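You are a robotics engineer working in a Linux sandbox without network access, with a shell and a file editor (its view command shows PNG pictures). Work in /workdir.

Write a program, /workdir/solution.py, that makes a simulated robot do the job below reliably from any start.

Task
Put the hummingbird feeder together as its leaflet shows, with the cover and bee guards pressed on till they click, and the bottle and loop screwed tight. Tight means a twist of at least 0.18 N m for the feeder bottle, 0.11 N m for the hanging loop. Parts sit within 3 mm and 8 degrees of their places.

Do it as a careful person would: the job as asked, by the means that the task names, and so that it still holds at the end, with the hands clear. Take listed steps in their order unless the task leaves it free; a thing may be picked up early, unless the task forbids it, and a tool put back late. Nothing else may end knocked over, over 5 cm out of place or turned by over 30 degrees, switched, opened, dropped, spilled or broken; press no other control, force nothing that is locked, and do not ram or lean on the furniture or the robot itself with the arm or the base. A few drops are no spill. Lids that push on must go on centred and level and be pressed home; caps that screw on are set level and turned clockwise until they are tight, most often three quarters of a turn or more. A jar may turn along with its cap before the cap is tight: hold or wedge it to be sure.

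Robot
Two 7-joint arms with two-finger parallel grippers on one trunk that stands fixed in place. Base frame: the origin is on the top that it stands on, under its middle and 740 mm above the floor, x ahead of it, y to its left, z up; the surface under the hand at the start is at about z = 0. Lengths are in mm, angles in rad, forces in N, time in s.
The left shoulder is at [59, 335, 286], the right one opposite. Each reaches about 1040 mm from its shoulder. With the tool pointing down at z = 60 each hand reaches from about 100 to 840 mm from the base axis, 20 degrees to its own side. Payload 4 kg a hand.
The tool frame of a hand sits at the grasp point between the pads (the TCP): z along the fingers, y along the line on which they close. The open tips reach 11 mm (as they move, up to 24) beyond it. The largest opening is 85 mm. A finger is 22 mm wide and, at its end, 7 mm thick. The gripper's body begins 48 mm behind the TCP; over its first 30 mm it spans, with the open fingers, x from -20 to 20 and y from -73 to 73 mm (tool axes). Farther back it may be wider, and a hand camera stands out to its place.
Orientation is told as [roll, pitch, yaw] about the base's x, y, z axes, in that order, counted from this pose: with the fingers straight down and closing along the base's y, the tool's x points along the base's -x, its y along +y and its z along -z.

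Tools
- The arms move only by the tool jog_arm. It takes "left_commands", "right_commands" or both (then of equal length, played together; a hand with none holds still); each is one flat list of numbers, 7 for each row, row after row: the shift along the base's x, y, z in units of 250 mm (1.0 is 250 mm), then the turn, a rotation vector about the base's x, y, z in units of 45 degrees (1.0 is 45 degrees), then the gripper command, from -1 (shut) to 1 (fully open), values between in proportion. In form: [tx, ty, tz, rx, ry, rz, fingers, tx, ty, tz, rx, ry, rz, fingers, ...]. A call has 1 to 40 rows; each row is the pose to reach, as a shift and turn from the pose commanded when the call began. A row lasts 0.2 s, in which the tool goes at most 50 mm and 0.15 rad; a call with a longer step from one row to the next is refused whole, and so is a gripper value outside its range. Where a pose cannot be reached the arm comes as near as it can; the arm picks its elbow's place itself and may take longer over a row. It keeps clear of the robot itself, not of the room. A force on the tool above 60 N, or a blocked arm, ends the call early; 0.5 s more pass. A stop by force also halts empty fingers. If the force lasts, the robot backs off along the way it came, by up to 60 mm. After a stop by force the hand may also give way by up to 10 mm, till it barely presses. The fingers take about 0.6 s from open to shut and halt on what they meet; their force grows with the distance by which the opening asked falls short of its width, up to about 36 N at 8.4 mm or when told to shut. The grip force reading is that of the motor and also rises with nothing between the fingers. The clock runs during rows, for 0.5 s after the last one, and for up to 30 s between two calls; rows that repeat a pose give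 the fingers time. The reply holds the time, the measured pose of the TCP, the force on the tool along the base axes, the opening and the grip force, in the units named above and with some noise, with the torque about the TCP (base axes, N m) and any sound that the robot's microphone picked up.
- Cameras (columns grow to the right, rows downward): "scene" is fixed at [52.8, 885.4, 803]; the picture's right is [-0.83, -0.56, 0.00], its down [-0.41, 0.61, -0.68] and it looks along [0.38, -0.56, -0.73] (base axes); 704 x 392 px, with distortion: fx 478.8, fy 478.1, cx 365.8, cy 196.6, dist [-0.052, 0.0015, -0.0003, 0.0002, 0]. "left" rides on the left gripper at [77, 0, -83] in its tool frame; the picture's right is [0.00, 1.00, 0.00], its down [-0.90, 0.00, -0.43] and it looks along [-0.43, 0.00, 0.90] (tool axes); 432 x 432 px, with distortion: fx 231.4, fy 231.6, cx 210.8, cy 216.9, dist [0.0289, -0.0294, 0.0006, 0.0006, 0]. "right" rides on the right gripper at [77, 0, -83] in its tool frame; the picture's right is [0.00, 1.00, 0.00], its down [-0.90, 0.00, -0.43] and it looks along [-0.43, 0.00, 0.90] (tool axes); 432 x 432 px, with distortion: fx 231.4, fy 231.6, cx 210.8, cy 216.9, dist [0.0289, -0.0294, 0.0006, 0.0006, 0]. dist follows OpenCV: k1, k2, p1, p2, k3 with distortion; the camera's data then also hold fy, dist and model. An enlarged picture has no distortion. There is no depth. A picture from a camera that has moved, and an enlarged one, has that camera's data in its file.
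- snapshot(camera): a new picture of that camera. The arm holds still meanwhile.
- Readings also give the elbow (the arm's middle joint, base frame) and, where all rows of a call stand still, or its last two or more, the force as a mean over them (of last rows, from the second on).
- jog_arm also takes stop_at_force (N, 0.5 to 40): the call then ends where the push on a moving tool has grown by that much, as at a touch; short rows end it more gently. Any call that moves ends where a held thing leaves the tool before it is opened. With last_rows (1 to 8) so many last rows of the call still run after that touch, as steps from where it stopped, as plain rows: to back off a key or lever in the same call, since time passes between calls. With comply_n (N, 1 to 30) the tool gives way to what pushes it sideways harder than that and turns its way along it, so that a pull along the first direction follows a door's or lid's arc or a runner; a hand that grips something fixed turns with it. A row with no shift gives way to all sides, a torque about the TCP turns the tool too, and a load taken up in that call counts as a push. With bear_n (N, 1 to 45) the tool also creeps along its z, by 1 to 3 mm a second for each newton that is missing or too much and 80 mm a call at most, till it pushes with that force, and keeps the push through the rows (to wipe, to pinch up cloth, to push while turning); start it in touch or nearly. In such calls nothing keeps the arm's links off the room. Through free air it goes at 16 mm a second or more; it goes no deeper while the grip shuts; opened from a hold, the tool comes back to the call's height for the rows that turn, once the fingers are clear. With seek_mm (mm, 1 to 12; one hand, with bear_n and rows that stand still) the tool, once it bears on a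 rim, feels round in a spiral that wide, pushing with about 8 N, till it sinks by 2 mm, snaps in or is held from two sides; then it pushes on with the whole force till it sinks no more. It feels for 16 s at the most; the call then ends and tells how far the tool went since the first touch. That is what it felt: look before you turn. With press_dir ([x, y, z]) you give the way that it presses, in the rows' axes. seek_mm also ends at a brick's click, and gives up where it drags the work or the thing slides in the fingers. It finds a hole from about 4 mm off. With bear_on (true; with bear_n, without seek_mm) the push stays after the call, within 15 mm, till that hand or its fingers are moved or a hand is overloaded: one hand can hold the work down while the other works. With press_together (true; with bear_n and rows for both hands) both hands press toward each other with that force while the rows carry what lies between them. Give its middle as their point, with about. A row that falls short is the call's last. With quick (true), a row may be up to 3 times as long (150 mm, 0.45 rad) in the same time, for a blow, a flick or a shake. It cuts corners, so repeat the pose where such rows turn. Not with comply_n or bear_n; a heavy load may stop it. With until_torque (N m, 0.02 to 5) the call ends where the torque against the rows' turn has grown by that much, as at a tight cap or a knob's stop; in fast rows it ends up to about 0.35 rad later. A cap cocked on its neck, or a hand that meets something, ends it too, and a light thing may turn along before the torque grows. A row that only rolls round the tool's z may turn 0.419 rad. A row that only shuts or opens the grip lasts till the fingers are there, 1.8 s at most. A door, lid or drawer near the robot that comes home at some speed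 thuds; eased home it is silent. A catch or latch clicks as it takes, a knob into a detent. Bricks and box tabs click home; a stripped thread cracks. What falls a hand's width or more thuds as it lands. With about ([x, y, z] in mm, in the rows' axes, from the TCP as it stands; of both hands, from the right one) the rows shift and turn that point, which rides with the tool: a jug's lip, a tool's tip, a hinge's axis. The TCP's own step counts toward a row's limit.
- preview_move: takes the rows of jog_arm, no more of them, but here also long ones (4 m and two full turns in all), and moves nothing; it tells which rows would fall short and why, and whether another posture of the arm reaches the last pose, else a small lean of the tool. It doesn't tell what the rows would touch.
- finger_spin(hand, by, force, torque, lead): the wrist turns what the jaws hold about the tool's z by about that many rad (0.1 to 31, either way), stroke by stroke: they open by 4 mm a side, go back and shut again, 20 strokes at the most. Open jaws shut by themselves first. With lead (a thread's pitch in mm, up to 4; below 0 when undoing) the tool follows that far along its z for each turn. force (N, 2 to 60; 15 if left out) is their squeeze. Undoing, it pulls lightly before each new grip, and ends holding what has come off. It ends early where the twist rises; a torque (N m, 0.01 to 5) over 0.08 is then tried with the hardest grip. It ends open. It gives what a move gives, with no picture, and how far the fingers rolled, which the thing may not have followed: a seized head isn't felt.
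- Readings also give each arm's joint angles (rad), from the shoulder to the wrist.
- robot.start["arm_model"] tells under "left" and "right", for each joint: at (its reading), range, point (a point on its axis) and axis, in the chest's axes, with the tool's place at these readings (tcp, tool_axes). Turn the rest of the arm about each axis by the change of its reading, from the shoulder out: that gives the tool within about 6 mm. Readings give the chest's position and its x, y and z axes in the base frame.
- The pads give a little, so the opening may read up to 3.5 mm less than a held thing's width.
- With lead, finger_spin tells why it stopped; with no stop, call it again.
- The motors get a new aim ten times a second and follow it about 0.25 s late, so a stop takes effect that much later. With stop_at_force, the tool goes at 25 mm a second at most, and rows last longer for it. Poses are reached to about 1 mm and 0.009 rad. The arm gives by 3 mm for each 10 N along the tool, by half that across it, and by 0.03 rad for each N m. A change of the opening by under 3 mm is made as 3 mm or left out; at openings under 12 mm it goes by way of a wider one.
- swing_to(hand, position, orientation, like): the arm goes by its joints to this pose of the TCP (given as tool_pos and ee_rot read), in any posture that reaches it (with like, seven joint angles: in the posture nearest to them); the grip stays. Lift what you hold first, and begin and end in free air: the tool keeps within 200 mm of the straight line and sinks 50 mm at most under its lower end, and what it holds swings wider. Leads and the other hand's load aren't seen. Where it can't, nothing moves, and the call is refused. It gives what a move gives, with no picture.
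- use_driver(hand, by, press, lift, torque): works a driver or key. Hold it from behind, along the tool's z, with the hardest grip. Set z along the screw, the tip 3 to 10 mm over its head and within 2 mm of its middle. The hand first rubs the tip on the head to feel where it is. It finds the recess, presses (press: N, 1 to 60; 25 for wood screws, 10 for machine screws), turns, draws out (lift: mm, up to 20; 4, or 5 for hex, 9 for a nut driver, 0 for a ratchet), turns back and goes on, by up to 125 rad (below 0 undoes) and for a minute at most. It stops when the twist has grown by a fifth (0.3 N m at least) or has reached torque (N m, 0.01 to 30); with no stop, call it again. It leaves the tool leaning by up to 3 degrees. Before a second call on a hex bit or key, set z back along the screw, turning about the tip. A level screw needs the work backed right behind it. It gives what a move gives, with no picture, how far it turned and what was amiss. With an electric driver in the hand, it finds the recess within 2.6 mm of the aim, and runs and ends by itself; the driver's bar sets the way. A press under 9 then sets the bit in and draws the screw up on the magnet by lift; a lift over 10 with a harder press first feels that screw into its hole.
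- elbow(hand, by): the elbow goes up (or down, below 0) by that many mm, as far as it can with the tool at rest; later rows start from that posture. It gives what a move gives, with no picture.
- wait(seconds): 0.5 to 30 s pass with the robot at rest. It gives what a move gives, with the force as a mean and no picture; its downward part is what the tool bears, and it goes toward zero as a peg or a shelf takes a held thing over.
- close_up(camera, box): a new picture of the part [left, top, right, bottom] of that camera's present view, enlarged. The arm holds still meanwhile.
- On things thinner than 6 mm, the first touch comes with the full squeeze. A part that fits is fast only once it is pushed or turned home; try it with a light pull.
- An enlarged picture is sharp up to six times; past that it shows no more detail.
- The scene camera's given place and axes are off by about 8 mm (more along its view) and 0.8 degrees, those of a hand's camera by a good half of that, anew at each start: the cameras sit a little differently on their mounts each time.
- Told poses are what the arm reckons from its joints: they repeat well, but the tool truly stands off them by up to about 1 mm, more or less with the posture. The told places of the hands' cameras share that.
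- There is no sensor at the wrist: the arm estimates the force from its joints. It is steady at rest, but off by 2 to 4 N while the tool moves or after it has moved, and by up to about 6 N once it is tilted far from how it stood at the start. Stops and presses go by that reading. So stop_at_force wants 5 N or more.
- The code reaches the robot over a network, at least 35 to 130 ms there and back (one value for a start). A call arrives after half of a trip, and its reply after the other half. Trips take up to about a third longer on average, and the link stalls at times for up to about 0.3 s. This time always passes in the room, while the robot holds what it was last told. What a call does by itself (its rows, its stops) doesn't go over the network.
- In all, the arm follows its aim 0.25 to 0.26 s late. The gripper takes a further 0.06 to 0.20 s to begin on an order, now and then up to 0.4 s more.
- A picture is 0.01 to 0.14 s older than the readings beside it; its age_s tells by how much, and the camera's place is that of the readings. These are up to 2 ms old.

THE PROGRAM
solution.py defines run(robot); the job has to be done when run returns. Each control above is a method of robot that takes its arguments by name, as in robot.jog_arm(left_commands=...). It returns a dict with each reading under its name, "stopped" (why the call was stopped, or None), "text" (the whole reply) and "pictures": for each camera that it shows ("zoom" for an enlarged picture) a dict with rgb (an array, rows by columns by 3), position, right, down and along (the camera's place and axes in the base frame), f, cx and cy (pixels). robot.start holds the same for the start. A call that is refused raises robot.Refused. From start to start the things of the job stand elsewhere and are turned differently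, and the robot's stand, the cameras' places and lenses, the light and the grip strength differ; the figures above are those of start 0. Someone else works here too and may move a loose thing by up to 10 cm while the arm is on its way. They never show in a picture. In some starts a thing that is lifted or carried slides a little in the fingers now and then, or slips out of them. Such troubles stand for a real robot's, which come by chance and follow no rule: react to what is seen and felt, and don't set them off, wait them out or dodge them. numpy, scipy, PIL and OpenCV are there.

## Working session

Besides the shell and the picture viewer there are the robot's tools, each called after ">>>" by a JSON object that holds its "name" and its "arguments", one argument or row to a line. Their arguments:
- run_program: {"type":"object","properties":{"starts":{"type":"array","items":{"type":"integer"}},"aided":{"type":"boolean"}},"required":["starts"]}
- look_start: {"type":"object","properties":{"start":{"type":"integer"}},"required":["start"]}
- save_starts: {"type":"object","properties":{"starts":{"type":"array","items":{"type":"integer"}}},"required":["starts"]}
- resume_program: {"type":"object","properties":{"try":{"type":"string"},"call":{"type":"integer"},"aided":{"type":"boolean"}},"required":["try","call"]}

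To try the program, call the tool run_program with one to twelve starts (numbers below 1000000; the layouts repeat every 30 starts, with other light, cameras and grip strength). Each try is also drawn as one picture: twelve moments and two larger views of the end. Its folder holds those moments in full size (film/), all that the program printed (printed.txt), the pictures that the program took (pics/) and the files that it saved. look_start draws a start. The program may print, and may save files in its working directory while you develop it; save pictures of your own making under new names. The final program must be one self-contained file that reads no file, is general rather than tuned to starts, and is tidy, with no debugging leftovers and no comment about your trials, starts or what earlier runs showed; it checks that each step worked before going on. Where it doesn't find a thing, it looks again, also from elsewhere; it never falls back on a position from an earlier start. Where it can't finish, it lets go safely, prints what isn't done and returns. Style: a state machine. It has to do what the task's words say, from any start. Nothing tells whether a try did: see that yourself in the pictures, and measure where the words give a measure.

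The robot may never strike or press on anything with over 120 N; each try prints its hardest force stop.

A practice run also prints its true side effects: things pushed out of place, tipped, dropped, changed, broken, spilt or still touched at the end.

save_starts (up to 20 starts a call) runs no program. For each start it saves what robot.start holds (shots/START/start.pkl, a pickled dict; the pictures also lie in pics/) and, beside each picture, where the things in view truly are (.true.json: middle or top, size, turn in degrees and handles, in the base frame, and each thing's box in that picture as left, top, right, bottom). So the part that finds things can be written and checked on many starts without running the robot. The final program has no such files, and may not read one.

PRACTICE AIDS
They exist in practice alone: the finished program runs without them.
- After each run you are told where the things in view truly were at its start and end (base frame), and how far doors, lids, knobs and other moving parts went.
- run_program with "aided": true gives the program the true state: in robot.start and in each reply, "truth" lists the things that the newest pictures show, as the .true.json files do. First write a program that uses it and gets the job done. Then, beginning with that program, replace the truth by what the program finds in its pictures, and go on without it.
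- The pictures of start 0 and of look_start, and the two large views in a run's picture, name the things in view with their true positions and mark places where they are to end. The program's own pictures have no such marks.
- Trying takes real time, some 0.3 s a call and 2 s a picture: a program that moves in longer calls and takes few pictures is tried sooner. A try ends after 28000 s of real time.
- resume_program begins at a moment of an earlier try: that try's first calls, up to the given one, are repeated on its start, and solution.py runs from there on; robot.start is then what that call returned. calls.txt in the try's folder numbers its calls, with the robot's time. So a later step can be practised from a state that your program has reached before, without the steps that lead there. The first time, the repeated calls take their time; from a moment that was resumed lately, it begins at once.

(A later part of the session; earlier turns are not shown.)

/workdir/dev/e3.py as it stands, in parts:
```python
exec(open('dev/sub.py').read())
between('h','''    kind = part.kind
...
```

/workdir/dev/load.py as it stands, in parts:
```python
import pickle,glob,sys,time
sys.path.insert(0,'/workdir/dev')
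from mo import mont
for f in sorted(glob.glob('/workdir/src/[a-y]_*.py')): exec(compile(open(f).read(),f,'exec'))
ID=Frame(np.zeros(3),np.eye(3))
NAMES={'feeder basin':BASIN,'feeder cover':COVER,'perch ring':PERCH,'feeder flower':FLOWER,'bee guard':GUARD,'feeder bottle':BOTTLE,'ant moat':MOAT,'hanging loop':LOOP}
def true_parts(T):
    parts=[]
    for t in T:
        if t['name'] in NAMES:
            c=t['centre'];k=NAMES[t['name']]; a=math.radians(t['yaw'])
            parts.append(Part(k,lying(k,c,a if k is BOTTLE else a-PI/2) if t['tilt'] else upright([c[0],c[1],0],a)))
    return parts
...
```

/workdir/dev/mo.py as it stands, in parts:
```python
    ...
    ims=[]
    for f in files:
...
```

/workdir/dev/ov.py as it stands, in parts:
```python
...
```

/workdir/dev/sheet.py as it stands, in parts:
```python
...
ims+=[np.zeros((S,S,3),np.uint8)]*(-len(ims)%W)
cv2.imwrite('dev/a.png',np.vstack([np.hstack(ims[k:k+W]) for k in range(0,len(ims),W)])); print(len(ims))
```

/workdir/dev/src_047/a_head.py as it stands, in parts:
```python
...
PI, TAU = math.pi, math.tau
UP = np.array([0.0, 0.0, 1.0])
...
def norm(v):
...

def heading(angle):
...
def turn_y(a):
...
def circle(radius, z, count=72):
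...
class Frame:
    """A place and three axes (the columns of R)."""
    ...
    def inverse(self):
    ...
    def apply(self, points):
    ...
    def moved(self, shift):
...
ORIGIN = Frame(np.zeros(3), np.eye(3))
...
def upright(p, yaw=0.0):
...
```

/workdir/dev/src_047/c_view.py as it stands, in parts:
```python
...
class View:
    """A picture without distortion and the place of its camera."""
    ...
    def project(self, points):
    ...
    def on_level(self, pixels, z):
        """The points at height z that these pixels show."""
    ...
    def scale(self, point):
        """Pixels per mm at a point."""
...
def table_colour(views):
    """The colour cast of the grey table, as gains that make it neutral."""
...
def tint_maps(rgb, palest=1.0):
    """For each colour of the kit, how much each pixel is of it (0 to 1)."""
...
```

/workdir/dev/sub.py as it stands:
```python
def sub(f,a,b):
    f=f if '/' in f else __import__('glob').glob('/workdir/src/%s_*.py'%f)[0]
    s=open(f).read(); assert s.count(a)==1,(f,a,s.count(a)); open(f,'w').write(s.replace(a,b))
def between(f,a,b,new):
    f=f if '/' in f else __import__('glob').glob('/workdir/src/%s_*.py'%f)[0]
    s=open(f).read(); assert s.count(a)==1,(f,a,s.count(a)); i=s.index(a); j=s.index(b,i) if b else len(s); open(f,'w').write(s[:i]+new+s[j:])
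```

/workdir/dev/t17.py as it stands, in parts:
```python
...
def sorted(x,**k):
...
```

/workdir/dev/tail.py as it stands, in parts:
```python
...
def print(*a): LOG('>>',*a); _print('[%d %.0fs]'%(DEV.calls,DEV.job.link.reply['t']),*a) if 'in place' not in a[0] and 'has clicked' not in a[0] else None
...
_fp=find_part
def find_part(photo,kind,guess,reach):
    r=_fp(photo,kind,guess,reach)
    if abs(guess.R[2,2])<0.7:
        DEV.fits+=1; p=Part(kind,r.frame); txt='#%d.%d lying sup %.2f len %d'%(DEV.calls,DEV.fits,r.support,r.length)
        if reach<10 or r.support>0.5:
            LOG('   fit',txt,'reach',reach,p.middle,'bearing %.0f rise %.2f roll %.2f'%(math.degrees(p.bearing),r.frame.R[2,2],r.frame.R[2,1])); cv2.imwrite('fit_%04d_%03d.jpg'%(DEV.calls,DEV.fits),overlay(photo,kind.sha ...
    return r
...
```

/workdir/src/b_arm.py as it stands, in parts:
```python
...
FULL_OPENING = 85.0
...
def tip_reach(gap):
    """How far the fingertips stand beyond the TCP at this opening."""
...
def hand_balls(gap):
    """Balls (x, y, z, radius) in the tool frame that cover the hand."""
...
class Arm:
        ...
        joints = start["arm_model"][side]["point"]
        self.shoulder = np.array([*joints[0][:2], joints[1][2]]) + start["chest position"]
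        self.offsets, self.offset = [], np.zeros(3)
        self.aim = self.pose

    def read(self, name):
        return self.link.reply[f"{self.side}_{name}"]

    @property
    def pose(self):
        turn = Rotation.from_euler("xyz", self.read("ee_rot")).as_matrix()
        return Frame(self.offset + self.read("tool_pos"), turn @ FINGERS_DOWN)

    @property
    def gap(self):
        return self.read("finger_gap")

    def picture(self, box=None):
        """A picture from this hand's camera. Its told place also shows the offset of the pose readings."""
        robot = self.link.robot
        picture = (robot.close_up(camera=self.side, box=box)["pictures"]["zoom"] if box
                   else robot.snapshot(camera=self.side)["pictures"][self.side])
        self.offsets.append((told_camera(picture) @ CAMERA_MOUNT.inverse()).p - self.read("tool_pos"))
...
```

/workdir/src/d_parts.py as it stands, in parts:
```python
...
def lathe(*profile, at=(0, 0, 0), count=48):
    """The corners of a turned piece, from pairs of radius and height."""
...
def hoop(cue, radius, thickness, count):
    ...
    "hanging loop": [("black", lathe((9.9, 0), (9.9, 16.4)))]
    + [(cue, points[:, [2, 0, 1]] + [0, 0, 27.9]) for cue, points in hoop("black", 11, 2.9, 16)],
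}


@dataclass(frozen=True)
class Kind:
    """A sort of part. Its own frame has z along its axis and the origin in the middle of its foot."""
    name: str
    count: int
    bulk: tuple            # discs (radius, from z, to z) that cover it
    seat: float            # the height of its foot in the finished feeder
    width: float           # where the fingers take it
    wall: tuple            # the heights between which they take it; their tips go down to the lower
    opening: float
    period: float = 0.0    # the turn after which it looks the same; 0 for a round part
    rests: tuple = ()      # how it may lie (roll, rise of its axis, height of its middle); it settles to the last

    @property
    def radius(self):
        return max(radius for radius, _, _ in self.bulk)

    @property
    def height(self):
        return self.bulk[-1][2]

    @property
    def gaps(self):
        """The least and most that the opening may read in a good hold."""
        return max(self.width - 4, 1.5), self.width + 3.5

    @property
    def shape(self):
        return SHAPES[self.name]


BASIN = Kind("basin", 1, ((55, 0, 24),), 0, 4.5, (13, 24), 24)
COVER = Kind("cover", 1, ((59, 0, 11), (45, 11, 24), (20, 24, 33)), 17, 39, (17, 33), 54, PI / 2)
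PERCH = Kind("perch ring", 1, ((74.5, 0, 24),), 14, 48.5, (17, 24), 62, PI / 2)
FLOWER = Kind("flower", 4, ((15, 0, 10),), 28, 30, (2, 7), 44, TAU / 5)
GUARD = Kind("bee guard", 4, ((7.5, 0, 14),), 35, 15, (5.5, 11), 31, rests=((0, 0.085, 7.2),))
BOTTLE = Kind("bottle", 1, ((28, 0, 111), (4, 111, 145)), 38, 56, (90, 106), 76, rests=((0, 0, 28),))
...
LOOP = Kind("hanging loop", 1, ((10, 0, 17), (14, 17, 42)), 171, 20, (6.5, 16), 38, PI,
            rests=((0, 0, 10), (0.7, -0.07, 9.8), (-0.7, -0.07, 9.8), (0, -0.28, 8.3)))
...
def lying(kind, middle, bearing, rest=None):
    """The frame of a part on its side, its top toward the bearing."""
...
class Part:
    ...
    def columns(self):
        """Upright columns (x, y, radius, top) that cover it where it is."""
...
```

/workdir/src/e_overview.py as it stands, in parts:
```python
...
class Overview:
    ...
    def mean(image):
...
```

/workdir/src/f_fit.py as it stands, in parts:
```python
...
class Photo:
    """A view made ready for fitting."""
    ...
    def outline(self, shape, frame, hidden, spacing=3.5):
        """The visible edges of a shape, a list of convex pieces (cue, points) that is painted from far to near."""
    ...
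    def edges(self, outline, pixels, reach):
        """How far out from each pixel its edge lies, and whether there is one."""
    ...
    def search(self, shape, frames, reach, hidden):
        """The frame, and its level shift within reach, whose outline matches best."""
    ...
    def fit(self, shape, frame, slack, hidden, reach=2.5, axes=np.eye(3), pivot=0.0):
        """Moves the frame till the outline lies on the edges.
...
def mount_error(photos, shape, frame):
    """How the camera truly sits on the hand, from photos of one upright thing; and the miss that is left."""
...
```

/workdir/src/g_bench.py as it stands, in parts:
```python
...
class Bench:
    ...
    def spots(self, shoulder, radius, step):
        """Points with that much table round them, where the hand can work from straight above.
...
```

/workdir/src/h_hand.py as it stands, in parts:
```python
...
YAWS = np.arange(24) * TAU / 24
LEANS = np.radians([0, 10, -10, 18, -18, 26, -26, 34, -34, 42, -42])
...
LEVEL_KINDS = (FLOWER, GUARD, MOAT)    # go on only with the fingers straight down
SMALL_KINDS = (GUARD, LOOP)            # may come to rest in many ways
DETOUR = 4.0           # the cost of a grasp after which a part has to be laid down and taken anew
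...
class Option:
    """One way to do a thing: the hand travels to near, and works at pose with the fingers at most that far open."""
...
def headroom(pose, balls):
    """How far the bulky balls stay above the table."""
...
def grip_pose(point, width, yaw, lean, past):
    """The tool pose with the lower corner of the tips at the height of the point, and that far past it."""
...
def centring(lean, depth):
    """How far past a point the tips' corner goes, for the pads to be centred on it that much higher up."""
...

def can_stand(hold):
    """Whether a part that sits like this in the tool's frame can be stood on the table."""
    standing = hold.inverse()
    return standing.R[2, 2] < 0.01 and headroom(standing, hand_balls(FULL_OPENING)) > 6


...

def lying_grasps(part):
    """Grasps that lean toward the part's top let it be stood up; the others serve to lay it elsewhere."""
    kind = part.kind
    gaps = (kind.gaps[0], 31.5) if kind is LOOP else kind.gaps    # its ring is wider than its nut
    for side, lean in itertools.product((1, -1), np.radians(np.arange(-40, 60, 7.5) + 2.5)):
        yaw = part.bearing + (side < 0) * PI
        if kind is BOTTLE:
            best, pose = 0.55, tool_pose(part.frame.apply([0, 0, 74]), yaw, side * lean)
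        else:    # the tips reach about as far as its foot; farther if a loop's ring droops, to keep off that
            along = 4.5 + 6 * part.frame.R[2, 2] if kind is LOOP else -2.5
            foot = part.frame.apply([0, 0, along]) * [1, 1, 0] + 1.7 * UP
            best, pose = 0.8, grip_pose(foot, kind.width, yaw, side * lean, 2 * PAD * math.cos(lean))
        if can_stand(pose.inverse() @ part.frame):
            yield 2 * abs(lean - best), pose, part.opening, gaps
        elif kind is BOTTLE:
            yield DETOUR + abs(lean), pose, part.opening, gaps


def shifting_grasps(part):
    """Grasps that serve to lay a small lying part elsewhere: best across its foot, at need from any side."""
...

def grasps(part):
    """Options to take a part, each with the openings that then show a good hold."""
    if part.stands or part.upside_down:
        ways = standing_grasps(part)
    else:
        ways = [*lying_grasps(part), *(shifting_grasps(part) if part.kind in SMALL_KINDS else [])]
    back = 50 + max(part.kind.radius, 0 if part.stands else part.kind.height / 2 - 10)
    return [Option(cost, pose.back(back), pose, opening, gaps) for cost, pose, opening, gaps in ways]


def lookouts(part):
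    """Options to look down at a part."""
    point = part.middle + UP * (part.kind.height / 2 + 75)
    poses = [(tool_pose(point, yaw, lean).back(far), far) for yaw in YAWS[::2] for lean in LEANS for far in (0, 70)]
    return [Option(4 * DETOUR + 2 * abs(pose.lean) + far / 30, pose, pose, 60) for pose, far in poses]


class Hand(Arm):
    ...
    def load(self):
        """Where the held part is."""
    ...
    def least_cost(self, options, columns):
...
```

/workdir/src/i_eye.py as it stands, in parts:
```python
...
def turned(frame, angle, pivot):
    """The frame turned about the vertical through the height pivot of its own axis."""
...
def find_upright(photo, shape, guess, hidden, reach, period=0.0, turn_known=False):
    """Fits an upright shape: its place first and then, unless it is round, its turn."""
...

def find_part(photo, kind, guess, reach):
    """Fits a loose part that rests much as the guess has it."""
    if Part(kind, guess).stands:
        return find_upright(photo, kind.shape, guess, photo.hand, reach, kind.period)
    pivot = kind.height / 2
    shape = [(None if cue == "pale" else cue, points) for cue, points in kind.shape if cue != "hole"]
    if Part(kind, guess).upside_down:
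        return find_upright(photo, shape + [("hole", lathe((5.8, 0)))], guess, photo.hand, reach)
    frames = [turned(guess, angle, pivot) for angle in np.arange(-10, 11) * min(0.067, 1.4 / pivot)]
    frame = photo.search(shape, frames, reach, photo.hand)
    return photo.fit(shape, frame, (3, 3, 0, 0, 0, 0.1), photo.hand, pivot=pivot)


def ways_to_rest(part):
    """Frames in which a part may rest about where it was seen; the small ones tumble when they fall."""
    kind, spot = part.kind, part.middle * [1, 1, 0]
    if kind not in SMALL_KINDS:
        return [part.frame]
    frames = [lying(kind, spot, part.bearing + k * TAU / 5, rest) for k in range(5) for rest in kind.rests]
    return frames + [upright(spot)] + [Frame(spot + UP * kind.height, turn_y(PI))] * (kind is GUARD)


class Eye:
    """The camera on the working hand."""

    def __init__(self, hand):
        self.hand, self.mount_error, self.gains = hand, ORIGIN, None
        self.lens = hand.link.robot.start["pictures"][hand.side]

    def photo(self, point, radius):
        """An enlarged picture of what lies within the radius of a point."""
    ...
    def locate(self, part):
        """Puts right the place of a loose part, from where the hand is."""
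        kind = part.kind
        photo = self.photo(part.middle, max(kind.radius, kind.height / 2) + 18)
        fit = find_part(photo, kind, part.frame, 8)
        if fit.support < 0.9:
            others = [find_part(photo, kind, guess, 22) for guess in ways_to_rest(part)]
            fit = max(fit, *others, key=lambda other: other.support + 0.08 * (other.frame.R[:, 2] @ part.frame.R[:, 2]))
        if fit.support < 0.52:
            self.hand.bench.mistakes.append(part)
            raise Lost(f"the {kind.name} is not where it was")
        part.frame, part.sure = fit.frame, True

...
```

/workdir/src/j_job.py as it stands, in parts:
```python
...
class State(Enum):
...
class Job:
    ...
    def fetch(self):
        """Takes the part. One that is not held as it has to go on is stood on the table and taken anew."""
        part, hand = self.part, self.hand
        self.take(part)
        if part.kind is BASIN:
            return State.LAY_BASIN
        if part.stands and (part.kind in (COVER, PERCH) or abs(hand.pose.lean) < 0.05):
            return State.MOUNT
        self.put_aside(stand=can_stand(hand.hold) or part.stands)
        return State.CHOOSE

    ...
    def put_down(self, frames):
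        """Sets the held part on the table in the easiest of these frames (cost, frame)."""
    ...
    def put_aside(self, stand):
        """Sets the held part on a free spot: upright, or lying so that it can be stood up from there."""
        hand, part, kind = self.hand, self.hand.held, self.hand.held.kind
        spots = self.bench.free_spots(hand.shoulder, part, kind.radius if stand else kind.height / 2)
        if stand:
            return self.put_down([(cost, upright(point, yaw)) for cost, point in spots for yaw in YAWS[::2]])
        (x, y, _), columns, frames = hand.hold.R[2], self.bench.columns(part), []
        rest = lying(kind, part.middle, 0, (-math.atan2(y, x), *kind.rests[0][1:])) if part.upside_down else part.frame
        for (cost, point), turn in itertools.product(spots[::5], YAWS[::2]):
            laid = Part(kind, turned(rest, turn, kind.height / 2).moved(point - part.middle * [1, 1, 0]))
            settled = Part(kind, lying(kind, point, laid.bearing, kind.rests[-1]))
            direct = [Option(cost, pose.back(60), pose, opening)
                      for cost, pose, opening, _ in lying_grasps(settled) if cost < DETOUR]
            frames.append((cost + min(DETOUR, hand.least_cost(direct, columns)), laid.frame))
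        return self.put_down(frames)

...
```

```bash
cd /workdir && cat > dev/raw.py <<'EOF'
import json,os
def load_pics(run):
    out={}
    for f in glob.glob('/workdir/runs/%s/pics/*.png'%run):
        n,cam=os.path.basename(f)[:-4].split('_',1)
        out[(int(n),cam)]=f
    return dict(sorted(out.items()))
def get_pic(f):
    d=json.load(open(f[:-4]+'.json')); d['rgb']=np.ascontiguousarray(cv2.imread(f)[...,::-1]); return d
def calibrate_run(run,guess=None):
    name='/workdir/dev/cache_cal_%s.pkl'%run
    if os.path.exists(name): return pickle.load(open(name,'rb'))
    P=load_pics(run)
    wide=[get_pic(f) for (n,c),f in P.items() if c=='left' and n>0][:18]
    gains=table_colour([View(p,ORIGIN) for p in wide])
    zs=[(n,f) for (n,c),f in P.items() if c=='zoom'][:13]
    photos=[Photo(View(get_pic(f),ORIGIN),gains) for n,f in zs]
    c=np.median([ph.view.on_level(np.array(ph.rgb.shape[1::-1])/2,7.) for ph in photos],0)
    err,miss=mount_error(photos,GUARD.shape,upright([c[0],c[1],0])); print('cal',err.p,miss)
    r=((err.p,err.R),gains); pickle.dump(r,open(name,'wb')); return r
EOF
cat > /tmp/g2.py <<'EOF'
exec(open('/workdir/dev/load.py').read()); exec(open('/workdir/dev/raw.py').read())
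np.set_printoptions(precision=2,suppress=True,linewidth=200)
S=pickle.load(open('dev/gset.pkl','rb'))
S=[s for s in S if not s['run'].startswith('049')]
for run,items in (('049_start109',[(450,0),(504,85),(519,85),(536,180),(595,0),(616,180),(675,180),(792,180)]),('049_start102',[(390,0),(432,0),(542,0),(496,180),(552,180),(636,180),(817,180),(865,180)])):
    err,gains=calibrate_run(run); P=load_pics(run)
    for n,tilt in items:
        pic=get_pic(P[n,'zoom']); v=View(pic,Frame(*err),31); m=tint_maps(v.rgb.astype(np.float32)*gains)['yellow']>0.5
        m=ndimage.binary_fill_holes(m); c=v.on_level(np.array(ndimage.center_of_mass(m))[::-1],7.)
        S.append(dict(run=run,call=n,pic=pic,err=err,gains=gains,gap=31 if tilt!=85 else 60,t=dict(centre=list(c),tilt=tilt,yaw=None)))
pickle.dump(S,open('dev/gset.pkl','wb'))
for s in S:
    if s['t']['tilt']>10:
        ph=Photo(View(s['pic'],Frame(*s['err']),s['gap']),s['gains']); part=Part(GUARD,upright([*s['t']['centre'][:2],0]))
        f0=find_part(ph,GUARD,part.frame,8); fits=[find_part(ph,GUARD,g,22) for g in ways_to_rest(part)]
        print(s['run'],s['call'],s['t']['tilt'],s['t']['yaw'],'up %.2f'%f0.support,'lying',' '.join('%.2f@%.0f'%(f.support,math.degrees(Part(GUARD,f.frame).bearing)) for f in fits[:5]),'| up %.2f down %.2f'%(fits[5].support,fits[6].support))
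EOF
python /tmp/g2.py
```

```text
cal [-4.48  0.32 -2.44] 0.13597410123004203
cal [  2.9   -1.19 -14.68] 0.09261363006587582
033_start0 273 85 -154.0 up 0.44 lying 0.59@25 0.61@25 0.64@116 0.49@-161 0.98@-68 | up 0.44 down 0.30
033_start0 276 85 -154.0 up 0.51 lying 0.46@33 0.78@111 0.77@111 0.50@-159 0.94@-67 | up 0.51 down 0.38
033_start0 286 85 -113.0 up 0.29 lying 0.92@-20 0.42@70 0.57@155 0.61@164 0.93@-20 | up 0.26 down 0.29
033_start0 289 85 -113.0 up 0.40 lying 0.68@-21 0.48@70 0.51@160 0.42@-106 0.71@-21 | up 0.49 down 0.34
033_start0 292 86 -74.0 up 0.46 lying 1.00@14 1.00@14 0.69@-166 0.69@-166 0.56@-79 | up 0.46 down 0.45
033_start0 295 86 -74.0 up 0.65 lying 0.99@14 0.98@15 0.83@-167 0.83@-167 0.56@-73 | up 0.65 down 0.44
033_start3 270 85 34.0 up 0.41 lying 1.00@34 1.00@34 0.54@-165 0.76@-141 0.78@-138 | up 0.37 down 0.33
033_start3 273 85 34.0 up 0.73 lying 1.00@35 1.00@34 0.46@123 0.84@-146 0.53@-52 | up 0.73 down 0.60
034_start0 207 85 92.0 up 0.30 lying 0.44@-4 0.66@88 0.59@178 0.60@177 1.00@-89 | up 0.31 down 0.26
034_start0 210 85 92.0 up 0.63 lying 0.50@1 0.85@91 0.83@91 0.54@-175 0.97@-88 | up 0.63 down 0.48
034_start0 230 85 -154.0 up 0.38 lying 0.60@30 1.00@119 1.00@119 0.66@-148 0.63@-57 | up 0.38 down 0.29
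034_start0 233 85 -154.0 up 0.62 lying 0.57@32 0.95@119 0.96@119 0.49@-151 0.74@-61 | up 0.62 down 0.43
034_start0 285 85 -34.0 up 0.40 lying 0.56@-29 1.00@59 0.66@153 0.63@-118 0.64@-117 | up 0.38 down 0.30
034_start0 288 85 -34.0 up 0.74 lying 0.98@59 0.98@59 0.63@150 1.00@-121 1.00@-120 | up 0.74 down 0.48
034_start0 336 180 -57.0 up 0.83 lying 0.65@-27 0.54@116 0.74@150 0.69@169 0.61@-30 | up 0.83 down 0.60
034_start3 204 85 -164.0 up 0.40 lying 0.63@14 0.61@107 0.61@107 0.99@-162 0.59@-71 | up 0.41 down 0.29
034_start3 208 85 -164.0 up 0.51 lying 0.66@16 0.67@17 1.00@-164 1.00@-164 0.70@-74 | up 0.51 down 0.41
034_start3 241 123 -22.0 up 0.30 lying 0.89@-57 0.59@113 0.58@115 0.39@-166 0.88@-59 | up 0.30 down 0.21
034_start3 244 180 -5.0 up 0.83 lying 0.64@-30 0.54@60 0.74@152 0.64@165 0.64@-32 | up 0.83 down 0.60
034_start4 226 85 90.0 up 0.32 lying 0.43@-8 0.67@85 0.61@175 1.00@-91 1.00@-91 | up 0.32 down 0.33
034_start4 229 85 90.0 up 0.56 lying 0.51@5 0.78@90 0.75@92 0.87@-90 0.87@-90 | up 0.56 down 0.36
034_start4 262 85 -103.0 up 0.34 lying 1.00@-16 0.35@95 0.69@159 0.70@160 1.00@-17 | up 0.31 down 0.27
040_start12 464 85 -108.0 up 0.34 lying 1.00@-22 0.39@61 0.68@154 0.56@-116 1.00@-22 | up 0.27 down 0.30
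040_start5 651 90 -144.0 up 0.37 lying 0.66@-52 0.88@124 0.88@124 0.51@-147 0.66@-53 | up 0.37 down 0.31
040_start5 667 85 -25.0 up 0.36 lying 0.67@-24 0.38@61 1.00@155 1.00@156 0.68@-24 | up 0.37 down 0.41
045_start21 388 85 -65.0 up 0.42 lying 0.59@26 0.67@119 0.67@119 0.50@-158 1.00@-65 | up 0.40 down 0.28
045_start21 403 85 115.0 up 0.50 lying 0.54@20 1.00@115 1.00@115 0.68@-154 0.71@-62 | up 0.50 down 0.38
045_start4 382 85 152.0 up 0.39 lying 1.00@-28 0.55@61 0.66@147 0.63@-121 1.00@-28 | up 0.39 down 0.26
045_start4 397 85 122.0 up 0.37 lying 0.56@30 0.64@118 0.64@119 0.64@-152 1.00@-58 | up 0.37 down 0.29
049_start109 504 85 None up 0.36 lying 0.46@-10 0.78@95 0.78@96 0.52@-106 0.66@-84 | up 0.41 down 0.32
049_start109 519 85 None up 0.36 lying 0.61@45 0.75@70 0.40@154 0.57@-105 0.54@-98 | up 0.35 down 0.28
049_start109 536 180 None up 0.82 lying 0.56@53 0.65@66 0.56@153 0.74@-119 0.73@-115 | up 0.82 down 0.60
049_start109 616 180 None up 0.85 lying 0.48@-51 0.77@108 0.75@108 0.42@-93 0.66@-73 | up 0.85 down 0.60
049_start109 675 180 None up 0.85 lying 0.49@-49 0.75@105 0.79@110 0.41@-177 0.61@-73 | up 0.85 down 0.60
049_start109 792 180 None up 0.84 lying 0.51@-54 0.76@106 0.71@112 0.54@-162 0.61@-71 | up 0.84 down 0.60
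049_start102 496 180 None up 0.79 lying 0.70@-26 0.62@118 0.71@157 0.65@171 0.69@-27 | up 0.79 down 0.59
049_start102 552 180 None up 0.77 lying 0.63@-29 0.52@114 0.74@143 0.60@171 0.66@-32 | up 0.77 down 0.57
049_start102 636 180 None up 0.75 lying 0.69@-24 0.64@119 0.72@146 0.63@171 0.71@-32 | up 0.75 down 0.56
049_start102 817 180 None up 0.80 lying 0.51@1 0.45@106 0.61@175 0.67@173 0.42@-110 | up 0.80 down 0.59
049_start102 865 180 None up 0.78 lying 0.54@-9 0.47@103 0.66@169 0.67@-173 0.43@-102 | up 0.78 down 0.59
```

```bash
cd /workdir && cat > /tmp/g3.py <<'EOF'
exec(open('/workdir/dev/load.py').read())
np.set_printoptions(precision=2,suppress=True,linewidth=200)
S=pickle.load(open('dev/gset.pkl','rb'))
def overlay(ph,shape,fr,text,size=300):
    c=ph.view.project(fr.apply([0,0,7])); h=14*ph.view.scale(fr.apply([0,0,7])); s=size/2/h
    M=np.array([[s,0,size/2-s*c[0]],[0,s,size/2-s*c[1]]]); im=cv2.warpAffine(ph.view.rgb[...,::-1].copy(),M,(size,size),flags=cv2.INTER_CUBIC)
    o=ph.outline(shape,fr,ph.hand)
    if len(o):
        px=ph.view.project(fr.apply(o.points)); sc=ph.view.scale(fr.apply(o.points).mean(0)); off,there=ph.edges(o,px,max(2,round(.5*sc))); ok=there&(np.abs(off)<max(1.3,.45*sc))
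        for p,k in zip(px,ok): cv2.circle(im,tuple(np.round((M@[*p,1])*4).astype(int)),4,(0,255,0) if k else (255,0,255),-1,cv2.LINE_AA,2)
    cv2.putText(im,text,(3,14),0,0.45,(0,255,255),1); return im
body=GUARD.shape[:1]; ims=[]
for s in S:
    if s['t']['tilt']>=90 or s['run']=='049_start109' and s['t']['tilt']>10:
        ph=Photo(View(s['pic'],Frame(*s['err']),s['gap']),s['gains']); c=np.array([*s['t']['centre'][:2],0.])
        row=[]
        for r,z in ((4.2,1.5),(4.4,1.2),(4.5,0.8),(4.5,0)):
            shape=body+[('hole',lathe((r,z)))]
            if s['t']['tilt']==180: f=find_upright(ph,shape,Frame(c+UP*14,turn_y(PI)),ph.hand,8)
            else:
                fs=[]
                for k in range(5):
                    g=lying(GUARD,c,k*TAU/5,(0,-0.588,8.4)); frames=[turned(g,a,7) for a in np.arange(-10,11)*0.067]
                    fs.append(ph.fit(shape,ph.search(shape,frames,22,ph.hand),(3,3,0,0,0,0.1),ph.hand,pivot=7))
                f=max(fs,key=lambda f:f.support)
            row.append('%.2f'%f.support)
            if r==4.4: ims.append(overlay(ph,shape,f.frame,'%s %d %.2f'%(s['run'],s['call'],f.support)))
        print(s['run'],s['call'],s['t']['tilt'],row)
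ims+=[ims[0]*0]*(-len(ims)%5); cv2.imwrite('dev/a.png',np.vstack([np.hstack(ims[k:k+5]) for k in range(0,len(ims),5)]))
EOF
python /tmp/g3.py
```

```text
034_start0 336 180 ['0.99', '0.99', '0.99', '0.89']
034_start3 241 123 ['0.85', '0.84', '0.92', '0.85']
034_start3 244 180 ['0.98', '1.00', '0.99', '0.95']
040_start5 651 90 ['0.64', '0.63', '0.63', '0.63']
049_start109 504 85 ['0.84', '0.92', '0.91', '0.86']
049_start109 519 85 ['0.94', '0.95', '0.94', '0.83']
049_start109 536 180 ['1.00', '1.00', '0.99', '0.93']
049_start109 616 180 ['0.98', '0.99', '0.99', '0.93']
049_start109 675 180 ['0.98', '0.99', '0.99', '0.93']
049_start109 792 180 ['0.99', '0.99', '1.00', '0.94']
049_start102 496 180 ['0.94', '0.97', '0.97', '0.93']
049_start102 552 180 ['0.93', '0.95', '0.95', '0.87']
049_start102 636 180 ['0.93', '0.96', '0.93', '0.87']
049_start102 817 180 ['0.99', '0.99', '0.98', '0.93']
049_start102 865 180 ['0.98', '0.97', '0.95', '0.91']
```

View /workdir/dev/a.png

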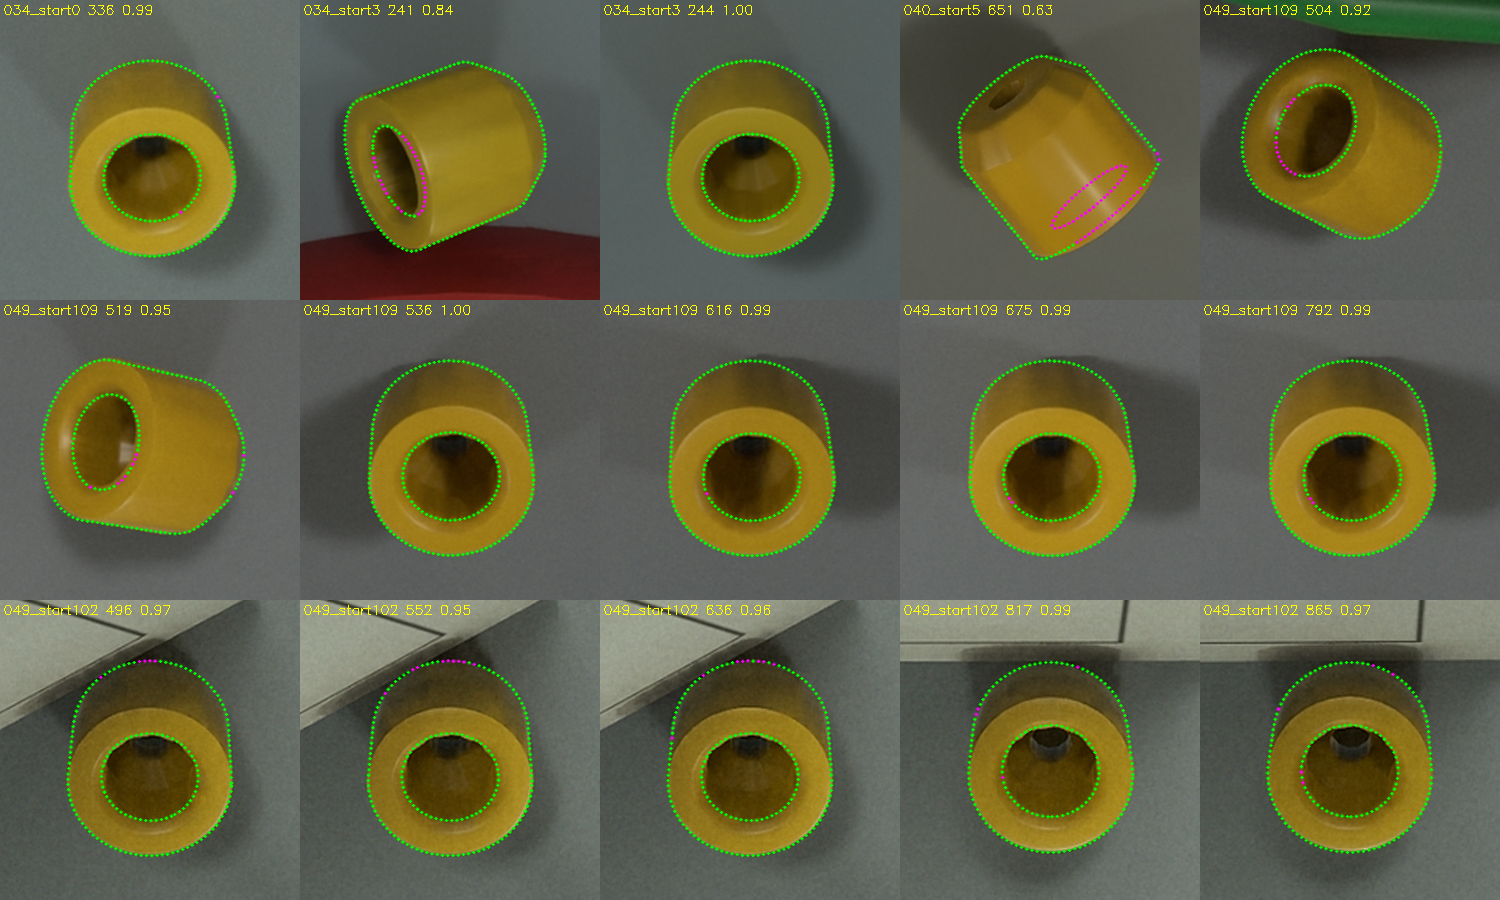

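```bash
cd /workdir && cp -r src dev/src_049 && cat > /tmp/e1.py <<'EOF'
exec(open('dev/sub.py').read())
sub('d', """    rests: tuple = ()      # how it may lie (roll, rise of its axis, height of its middle); it settles to the last
""", """    rests: tuple = ()      # how it may lie (roll, rise of its axis, height of its middle); it settles to the last
""")
sub('d', """GUARD = Kind("bee guard", 4, ((7.5, 0, 14),), 35, 15, (5.5, 11), 31, rests=((0, 0.085, 7.2),))""",
 """GUARD = Kind("bee guard", 4, ((7.5, 0, 14),), 35, 15, (5.5, 11), 31, rests=((0, -0.588, 8.4), (0, 0.085, 7.2)))""")
sub('d', """+ [(cue, points[:, [2, 0, 1]] + [0, 0, 27.9]) for cue, points in hoop("black", 11, 2.9, 16)],
}
""", """+ [(cue, points[:, [2, 0, 1]] + [0, 0, 27.9]) for cue, points in hoop("black", 11, 2.9, 16)],
}
GUARD_BORE = ("hole", lathe((4.45, 1)))    # shows from below
""")
sub('d', """    @property
    def bearing(self):""", """    @property
    def upturned(self):
        \"\"\"A bee guard with its head down, which has to be laid on its side before it can be stood up.\"\"\"
        return self.kind is GUARD and self.frame.R[2, 2] < -0.3

    @property
    def bearing(self):""")
between('i', "def find_part(", "def ways_to_rest", '''def find_part(photo, kind, guess, reach):
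    """Fits a loose part that rests much as the guess has it."""
    part, pivot = Part(kind, guess), kind.height / 2
    if part.stands:
        return find_upright(photo, kind.shape, guess, photo.hand, reach, kind.period)
    sight = photo.view.camera.p - part.middle
    facing = guess.R[:, 2] @ sight / norm(sight)
    shape = [(None if cue == "pale" else cue, points) for cue, points in kind.shape if cue != "hole" or facing > 0.4]
    shape += [GUARD_BORE] * (kind is GUARD and bool(facing < -0.4))
    if part.upside_down:
        return find_upright(photo, shape, guess, photo.hand, reach)
    frames = [turned(guess, angle, pivot) for angle in np.arange(-10, 11) * min(0.067, 1.4 / pivot)]
    frame = photo.search(shape, frames, reach, photo.hand)
    return photo.fit(shape, frame, (3, 3, 0, 0, 0, 0.1), photo.hand, pivot=pivot)


def likeliest(photo, part):
    """The best fit of a loose part: as it was last seen, or a little way off and in another way to rest."""
    def merit(fit):
        kept = fit.frame.R[:, 2] @ part.frame.R[:, 2]
        return fit.support + 0.002 * (fit.length - norm(Part(part.kind, fit.frame).middle - part.middle)) + 0.03 * kept

    fit = find_part(photo, part.kind, part.frame, 8)
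    if fit.support > 0.9 and part.kind is not GUARD:    # a guard's outline is much the same however it rests
        return fit
    fit = max(fit, *(find_part(photo, part.kind, guess, 22) for guess in ways_to_rest(part)), key=merit)
    return fit


''')
between('i', """        kind = part.kind
        photo = self.photo(part.middle, max(kind.radius""", "        if fit.support < 0.52:", """        kind = part.kind
        fit = likeliest(self.photo(part.middle, max(kind.radius, kind.height / 2) + 18), part)
""")
EOF
python /tmp/e1.py; grep -n "rests\[" src/*.py; cat > dev/gtest.py <<'EOF'
exec(open('/workdir/dev/load.py').read())
np.set_printoptions(precision=2,suppress=True,linewidth=200)
S=pickle.load(open(sys.argv[1] if len(sys.argv)>1 else 'dev/gset.pkl','rb')); rng=np.random.default_rng(0); bad=0; t0=time.time(); n=0
for k,s in enumerate(S):
    if s['t']['tilt']<10 and k%3: continue
    ph=Photo(View(s['pic'],Frame(*s['err']),s['gap']),s['gains']); part=Part(GUARD,upright([*(s['t']['centre'][:2]+rng.normal(0,2,2)),0]))
    f=likeliest(ph,part); p=Part(GUARD,f.frame); tilt=math.degrees(math.acos(np.clip(f.frame.R[2,2],-1,1))); n+=1
    wrong=abs(tilt-s['t']['tilt'])>10; bad+=wrong
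    if wrong or s['t']['tilt']>10 or f.support<0.8: print(s['run'],s['call'],s['t']['tilt'],s['t']['yaw'],'-> tilt %.0f bearing %.0f sup %.2f len %.0f'%(tilt,math.degrees(p.bearing),f.support,f.length),p.middle-s['t']['centre'],'WRONG'*wrong)
print(n,bad,(time.time()-t0)/n)
EOF
python dev/gtest.py
```

```text
src/d_parts.py:115:    roll, rise, z = rest or kind.rests[0]
src/j_job.py:327:        rest = lying(kind, part.middle, 0, (-math.atan2(y, x), *kind.rests[0][1:])) if part.upside_down else part.frame
src/j_job.py:330:            settled = Part(kind, lying(kind, point, laid.bearing, kind.rests[-1]))
033_start0 273 85 -154.0 -> tilt 85 bearing -68 sup 0.98 len 55 [-0.63  0.15  0.2 ] 
033_start0 276 85 -154.0 -> tilt 85 bearing -67 sup 0.81 len 52 [-0.19 -0.2   0.2 ] 
033_start0 286 85 -113.0 -> tilt 85 bearing -20 sup 0.92 len 52 [-0.16  0.81  0.2 ] 
033_start0 289 85 -113.0 -> tilt 85 bearing -21 sup 0.60 len 37 [-0.12  1.15  0.2 ] 
033_start0 292 86 -74.0 -> tilt 85 bearing 14 sup 1.00 len 57 [-0.62  0.54  0.2 ] 
033_start0 295 86 -74.0 -> tilt 85 bearing 14 sup 0.88 len 57 [-0.53  0.54  0.2 ] 
033_start3 270 85 34.0 -> tilt 85 bearing 34 sup 1.00 len 57 [0.02 0.07 0.2 ] 
033_start3 273 85 34.0 -> tilt 85 bearing 35 sup 0.93 len 63 [-0.47 -0.41  0.2 ] 
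034_start0 207 85 92.0 -> tilt 85 bearing -89 sup 1.00 len 56 [-0.82  1.05  0.2 ] 
034_start0 210 85 92.0 -> tilt 85 bearing -89 sup 0.90 len 60 [-0.47  0.91  0.2 ] 
034_start0 230 85 -154.0 -> tilt 85 bearing 119 sup 1.00 len 55 [-0.06  1.29  0.2 ] 
034_start0 233 85 -154.0 -> tilt 85 bearing 119 sup 0.90 len 59 [-0.18  1.37  0.2 ] 
034_start0 285 85 -34.0 -> tilt 85 bearing 59 sup 1.00 len 55 [0.28 0.49 0.2 ] 
034_start0 288 85 -34.0 -> tilt 85 bearing 59 sup 0.94 len 77 [0.14 0.32 0.2 ] 
034_start0 336 180 -57.0 -> tilt 180 bearing 0 sup 0.99 len 78 [-0.99  1.21  0.  ] 
034_start3 204 85 -164.0 -> tilt 85 bearing -162 sup 0.98 len 55 [-0.11 -0.16  0.2 ] 
034_start3 208 85 -164.0 -> tilt 85 bearing -164 sup 1.00 len 56 [-0.45 -0.17  0.2 ] 
034_start3 241 123 -22.0 -> tilt 124 bearing -94 sup 1.00 len 57 [-0.7  -0.86  0.4 ] 
034_start3 244 180 -5.0 -> tilt 180 bearing 0 sup 1.00 len 78 [-0.28 -0.25  0.  ] 
034_start4 226 85 90.0 -> tilt 85 bearing -91 sup 1.00 len 55 [ 0.28 -0.05  0.2 ] 
034_start4 229 85 90.0 -> tilt 85 bearing -90 sup 0.79 len 50 [ 0.67 -0.04  0.2 ] 
034_start4 262 85 -103.0 -> tilt 85 bearing -16 sup 0.99 len 66 [-0.12  0.27  0.2 ] 
040_start12 464 85 -108.0 -> tilt 85 bearing -22 sup 1.00 len 56 [0.09 0.93 0.2 ] 
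040_start5 651 90 -144.0 -> tilt 85 bearing 124 sup 0.89 len 50 [-0.11  0.24 -0.8 ] 
040_start5 667 85 -25.0 -> tilt 85 bearing 155 sup 0.99 len 66 [0.01 0.03 0.2 ] 
040_start7 490 0 20.0 -> tilt 0 bearing 0 sup 0.26 len 18 [-0.49 -0.24  0.  ] 
045_start21 388 85 -65.0 -> tilt 85 bearing -65 sup 1.00 len 55 [-0.26  0.84  0.2 ] 
045_start21 403 85 115.0 -> tilt 85 bearing 115 sup 1.00 len 56 [-0.57  0.32  0.2 ] 
045_start4 382 85 152.0 -> tilt 85 bearing -28 sup 1.00 len 55 [0.28 0.26 0.2 ] 
045_start4 397 85 122.0 -> tilt 85 bearing -58 sup 1.00 len 55 [ 0.23 -0.2   0.2 ] 
049_start109 504 85 None -> tilt 124 bearing -93 sup 0.94 len 76 [ 0.54 -0.57  1.4 ] WRONG
049_start109 519 85 None -> tilt 124 bearing -120 sup 0.94 len 76 [ 0.4  -0.99  1.4 ] WRONG
049_start109 536 180 None -> tilt 180 bearing 0 sup 0.99 len 78 [0.44 0.94 0.  ] 
049_start109 616 180 None -> tilt 180 bearing 0 sup 0.99 len 79 [ 0.31 -0.99  0.  ] 
049_start109 675 180 None -> tilt 180 bearing 0 sup 0.99 len 78 [ 0.31 -1.02  0.  ] 
049_start109 792 180 None -> tilt 180 bearing 0 sup 1.00 len 78 [ 0.32 -1.02  0.  ] 
049_start102 496 180 None -> tilt 180 bearing 0 sup 0.96 len 76 [ 1.16 -0.6   0.  ] 
049_start102 552 180 None -> tilt 180 bearing 0 sup 0.95 len 75 [ 1.17 -0.58  0.  ] 
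049_start102 636 180 None -> tilt 180 bearing 0 sup 0.94 len 74 [ 1.1  -0.61  0.  ] 
049_start102 817 180 None -> tilt 180 bearing 0 sup 0.99 len 77 [1.43 0.05 0.  ] 
049_start102 865 180 None -> tilt 180 bearing 0 sup 0.97 len 75 [ 1.39 -0.04  0.  ] 
168 2 1.2506333206381117
```

```bash
cd /workdir && cat > /tmp/e2.py <<'EOF'
exec(open('dev/sub.py').read())
sub('i', """    fit = max(fit, *(find_part(photo, part.kind, guess, 22) for guess in ways_to_rest(part)), key=merit)
    return fit
""", """    return max(fit, *(find_part(photo, part.kind, guess, 22) for guess in ways_to_rest(part)), key=merit)
""")
between('h', "def can_stand(hold):", "def lying_grasps", '''def can_rest(frame, hold, gap=FULL_OPENING):
    """Whether a part that sits like this in the tool's frame can be set on the table in that frame."""
    pose = frame @ hold.inverse()
    return pose.R[2, 2] < 0.01 and headroom(pose, hand_balls(gap)) > 5.5


def on_its_side(part, hold):
    """How a bee guard that is so held is laid over, with the fingers as upright as may be."""
    x, y, _ = hold.R[2]
    return lying(GUARD, part.middle, 0, (-math.atan2(y, x), *GUARD.rests[-1][1:]))


def standing_grasps(part):
    kind, frame = part.kind, part.frame
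    first = {COVER: PI / 4, PERCH: 0.0, LOOP: PI / 2}.get(kind)
    yaws = YAWS if first is None else frame.yaw + first + np.arange(0, TAU - 0.1, kind.period)
    for yaw, lean in itertools.product(yaws, LEANS):
        sin, (low, high) = abs(math.sin(lean)), kind.wall
        tips_z = max(1.7, low - 10 * sin) if kind in LEVEL_KINDS else low
        cost = 2 * sin + 2 * (lean != 0 and kind not in (BASIN, COVER, PERCH))
        for aside in (-53.5, 53.5) if kind is BASIN else (0,):
            point = part.middle + UP * (tips_z - kind.height / 2) + aside * heading(yaw + PI / 2)
            yield cost, grip_pose(point, kind.width, yaw, lean, centring(lean, high - tips_z)), part.opening, kind.gaps


def edge_grasps(part):
    """Grasps of a bee guard on either of its ends with an edge of the pads, to lay it over or to get it off a wall."""
    for yaw, lean, past in itertools.product(YAWS, LEANS, (3, 8, 18)):
        if past * abs(math.tan(lean)) < 7.5:
            pose = grip_pose(part.middle * [1, 1, 0] + 1.7 * UP, GUARD.width, yaw, lean, past)
            yield DETOUR + 1 + abs(past - 8) / 10 + abs(lean), pose, GUARD.opening, GUARD.gaps


''')
sub('h', "        if can_stand(pose.inverse() @ part.frame):", "        if can_rest(ORIGIN, pose.inverse() @ part.frame):")
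between('h', "def grasps(part):", "def lookouts", '''def grasps(part):
    """Options to take a part, each with the openings that then show a good hold."""
    if part.stands or part.upside_down:
        ways = [*(standing_grasps(part) if part.stands else []), *(edge_grasps(part) if part.kind is GUARD else [])]
    else:
        ways = [*lying_grasps(part), *(shifting_grasps(part) if part.kind in SMALL_KINDS else [])]
    back = 50 + max(part.kind.radius, 0 if part.stands else part.kind.height / 2 - 10)
    options = [Option(cost, pose.back(back), pose, opening, gaps) for cost, pose, opening, gaps in ways]
    for option in options if part.upturned else []:
        hold = option.pose.inverse() @ part.frame
        option.cost -= DETOUR * can_rest(on_its_side(part, hold), hold, GUARD.width)
    return options


''')
sub('j', """        if part.stands and (part.kind in (COVER, PERCH) or abs(hand.pose.lean) < 0.05):
            return State.MOUNT
        self.put_aside(stand=can_stand(hand.hold) or part.stands)
""", """        square = abs(hand.pose.lean) < 0.05 and (part.kind is not GUARD or abs(hand.hold.p[0]) < 2)
        if part.stands and (square or part.kind in (COVER, PERCH)):
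            return State.MOUNT
        self.put_aside(stand=part.stands or can_rest(ORIGIN, hand.hold))
""")
between('j', "        (x, y, _), columns, frames = hand.hold.R[2]", "        return self.put_down(frames)", """        columns, frames, rests = self.bench.columns(part), [], [(0, part.frame)]
        if part.upturned and can_rest(on_its_side(part, hand.hold), hand.hold, GUARD.width):
            rests = [(0, on_its_side(part, hand.hold)), (2 * DETOUR, part.frame)]
        for (extra, rest), (cost, point), turn in itertools.product(rests, spots[::5], YAWS[::2]):
            laid = Part(kind, turned(rest, turn, kind.height / 2).moved(point - part.middle * [1, 1, 0]))
            settled = Part(kind, lying(kind, point, laid.bearing, kind.rests[-1]))
            direct = [Option(cost, pose.back(60), pose, opening)
                      for cost, pose, opening, _ in lying_grasps(settled) if cost < DETOUR]
            frames.append((extra + cost + min(DETOUR, hand.least_cost(direct, columns)), laid.frame))
""")
EOF
python /tmp/e2.py; grep -n "can_stand" src/*.py; cat > /tmp/t1.py <<'EOF'
exec(open('/workdir/dev/load.py').read()); exec(open('/workdir/dev/raw.py').read())
np.set_printoptions(precision=1,suppress=True,linewidth=200)
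c=np.array([400,100,0.])
for name,fr in (('U',Frame(c+UP*14,turn_y(PI))),('C',lying(GUARD,c,0.3,GUARD.rests[0])),('L',lying(GUARD,c,0.3,GUARD.rests[1])),('S',upright(c))):
    p=Part(GUARD,fr); t=time.time(); O=sorted(grasps(p),key=lambda o:o.cost); print(name,len(O),time.time()-t); seen=set()
    for o in O:
        hold=o.pose.inverse()@fr; side=on_its_side(p,hold); after=side@hold.inverse()
        key=(round(o.cost,2),round(abs(o.pose.lean),2))
        if key in seen: continue
        seen.add(key)
        if len(seen)<9: print('  cost %.2f lean %.0f yaw %.0f mid in tool'%(o.cost,math.degrees(o.pose.lean),math.degrees(o.pose.yaw)),hold.apply([0,0,7]),'tip %.1f'%tip_reach(15),'after lean %.0f room %.1f'%(math.degrees(after.lean),headroom(after,hand_balls(15))-8),'now %.1f'%(headroom(o.pose,hand_balls(o.opening))-8))
EOF
python /tmp/t1.py
```

```text
U 648 0.03294682502746582
  cost 1.73 lean -42 yaw -0 mid in tool [ 1.5  0.  25.8] tip 24.4 after lean 53 room -0.3 now 4.0
  cost 5.00 lean -0 yaw -0 mid in tool [-3.   0.  19.1] tip 24.4 after lean -95 room -116.1 now 2.6
  cost 5.17 lean 10 yaw -0 mid in tool [-2.2  0.  20.6] tip 24.4 after lean -85 room -95.4 now 3.3
  cost 5.31 lean 18 yaw -0 mid in tool [-1.8  0.  21.9] tip 24.4 after lean -77 room -77.0 now 3.6
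  cost 5.45 lean 26 yaw -0 mid in tool [-1.5  0.  23.2] tip 24.4 after lean -69 room -57.4 now 3.9
  cost 5.50 lean -0 yaw -0 mid in tool [-8.   0.  19.1] tip 24.4 after lean -95 room -121.1 now 2.6
  cost 5.59 lean 34 yaw -0 mid in tool [-1.4  0.  24.5] tip 24.4 after lean -61 room -37.0 now 4.0
  cost 5.67 lean 10 yaw -0 mid in tool [-7.1  0.  19.7] tip 24.4 after lean -85 room -100.4 now 3.3
C 792 0.04817533493041992
  cost 0.17 lean 10 yaw 17 mid in tool [ 0.4 -0.  19.6] tip 24.4 after lean -29 room -0.6 now 3.0
  cost 0.31 lean 18 yaw 17 mid in tool [-0.2  0.  20.9] tip 24.4 after lean -21 room 1.1 now 3.4
  cost 0.45 lean 26 yaw 17 mid in tool [-3.5  0.  20.6] tip 24.4 after lean -13 room 1.1 now 3.7
  cost 0.59 lean 34 yaw 17 mid in tool [-5.3 -0.  20.2] tip 24.4 after lean -5 room 2.0 now 3.8
  cost 0.73 lean 42 yaw 17 mid in tool [-6.3 -0.  19.7] tip 24.4 after lean 3 room 2.4 now 3.8
  cost 2.00 lean -0 yaw 17 mid in tool [ 5.6  0.  17.7] tip 24.4 after lean -39 room 0.2 now 2.4
  cost 2.17 lean 10 yaw 17 mid in tool [ 6.3 -0.  20.7] tip 24.4 after lean -29 room 3.1 now 3.0
  cost 2.19 lean 10 yaw 32 mid in tool [ 0.4 -0.1 19.6] tip 24.4 after lean -28 room -1.9 now 3.0
L 800 0.01810598373413086
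  cost 0.03 lean 45 yaw 17 mid in tool [-2.8 -0.  24.8] tip 24.4 after lean 45 room 3.4 now 4.5
  cost 0.23 lean 52 yaw 17 mid in tool [-4.2  0.  24.2] tip 24.4 after lean 53 room 3.3 now 4.3
  cost 0.29 lean -38 yaw -163 mid in tool [ 1.3 -0.  24.9] tip 24.4 after lean -38 room 3.3 now 4.6
  cost 0.49 lean 60 yaw 17 mid in tool [-5.5  0.  23. ] tip 24.4 after lean 60 room 1.6 now 1.6
  cost 0.55 lean -30 yaw -163 mid in tool [-0.1  0.  24.5] tip 24.4 after lean -30 room 3.2 now 4.5
  cost 4.00 lean -0 yaw 17 mid in tool [-0.5 -0.  18.9] tip 24.4 after lean 0 room 1.7 now 2.4
  cost 4.17 lean 10 yaw 17 mid in tool [ 0.1 -0.  20.8] tip 24.4 after lean 10 room 2.3 now 3.0
  cost 4.31 lean 18 yaw 17 mid in tool [-0.6  0.  22. ] tip 24.4 after lean 18 room 2.7 now 3.4
S 912 0.01728057861328125
  cost 0.00 lean -0 yaw -0 mid in tool [ 0.   0.  22.9] tip 24.4 after lean 85 room -56.9 now 6.4
  cost 2.35 lean 10 yaw -0 mid in tool [ 0.2  0.  23.1] tip 24.4 after lean -75 room -70.8 now 5.3
  cost 2.62 lean 18 yaw -0 mid in tool [ 0.4  0.  23.3] tip 24.4 after lean -67 room -51.4 now 4.3
  cost 2.88 lean 26 yaw -0 mid in tool [-2.1  0.  22.9] tip 24.4 after lean -59 room -34.1 now 3.9
  cost 3.12 lean 34 yaw -0 mid in tool [-4.9  0.  22.1] tip 24.4 after lean -51 room -16.6 now 4.0
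  cost 3.34 lean 42 yaw -0 mid in tool [-6.7  0.  21.1] tip 24.4 after lean -43 room -5.7 now 4.0
  cost 5.00 lean -0 yaw -0 mid in tool [-3.   0.  19.1] tip 24.4 after lean 85 room -54.2 now 2.6
  cost 5.17 lean 10 yaw -0 mid in tool [-2.2  0.  20.6] tip 24.4 after lean -75 room -73.8 now 3.3
```

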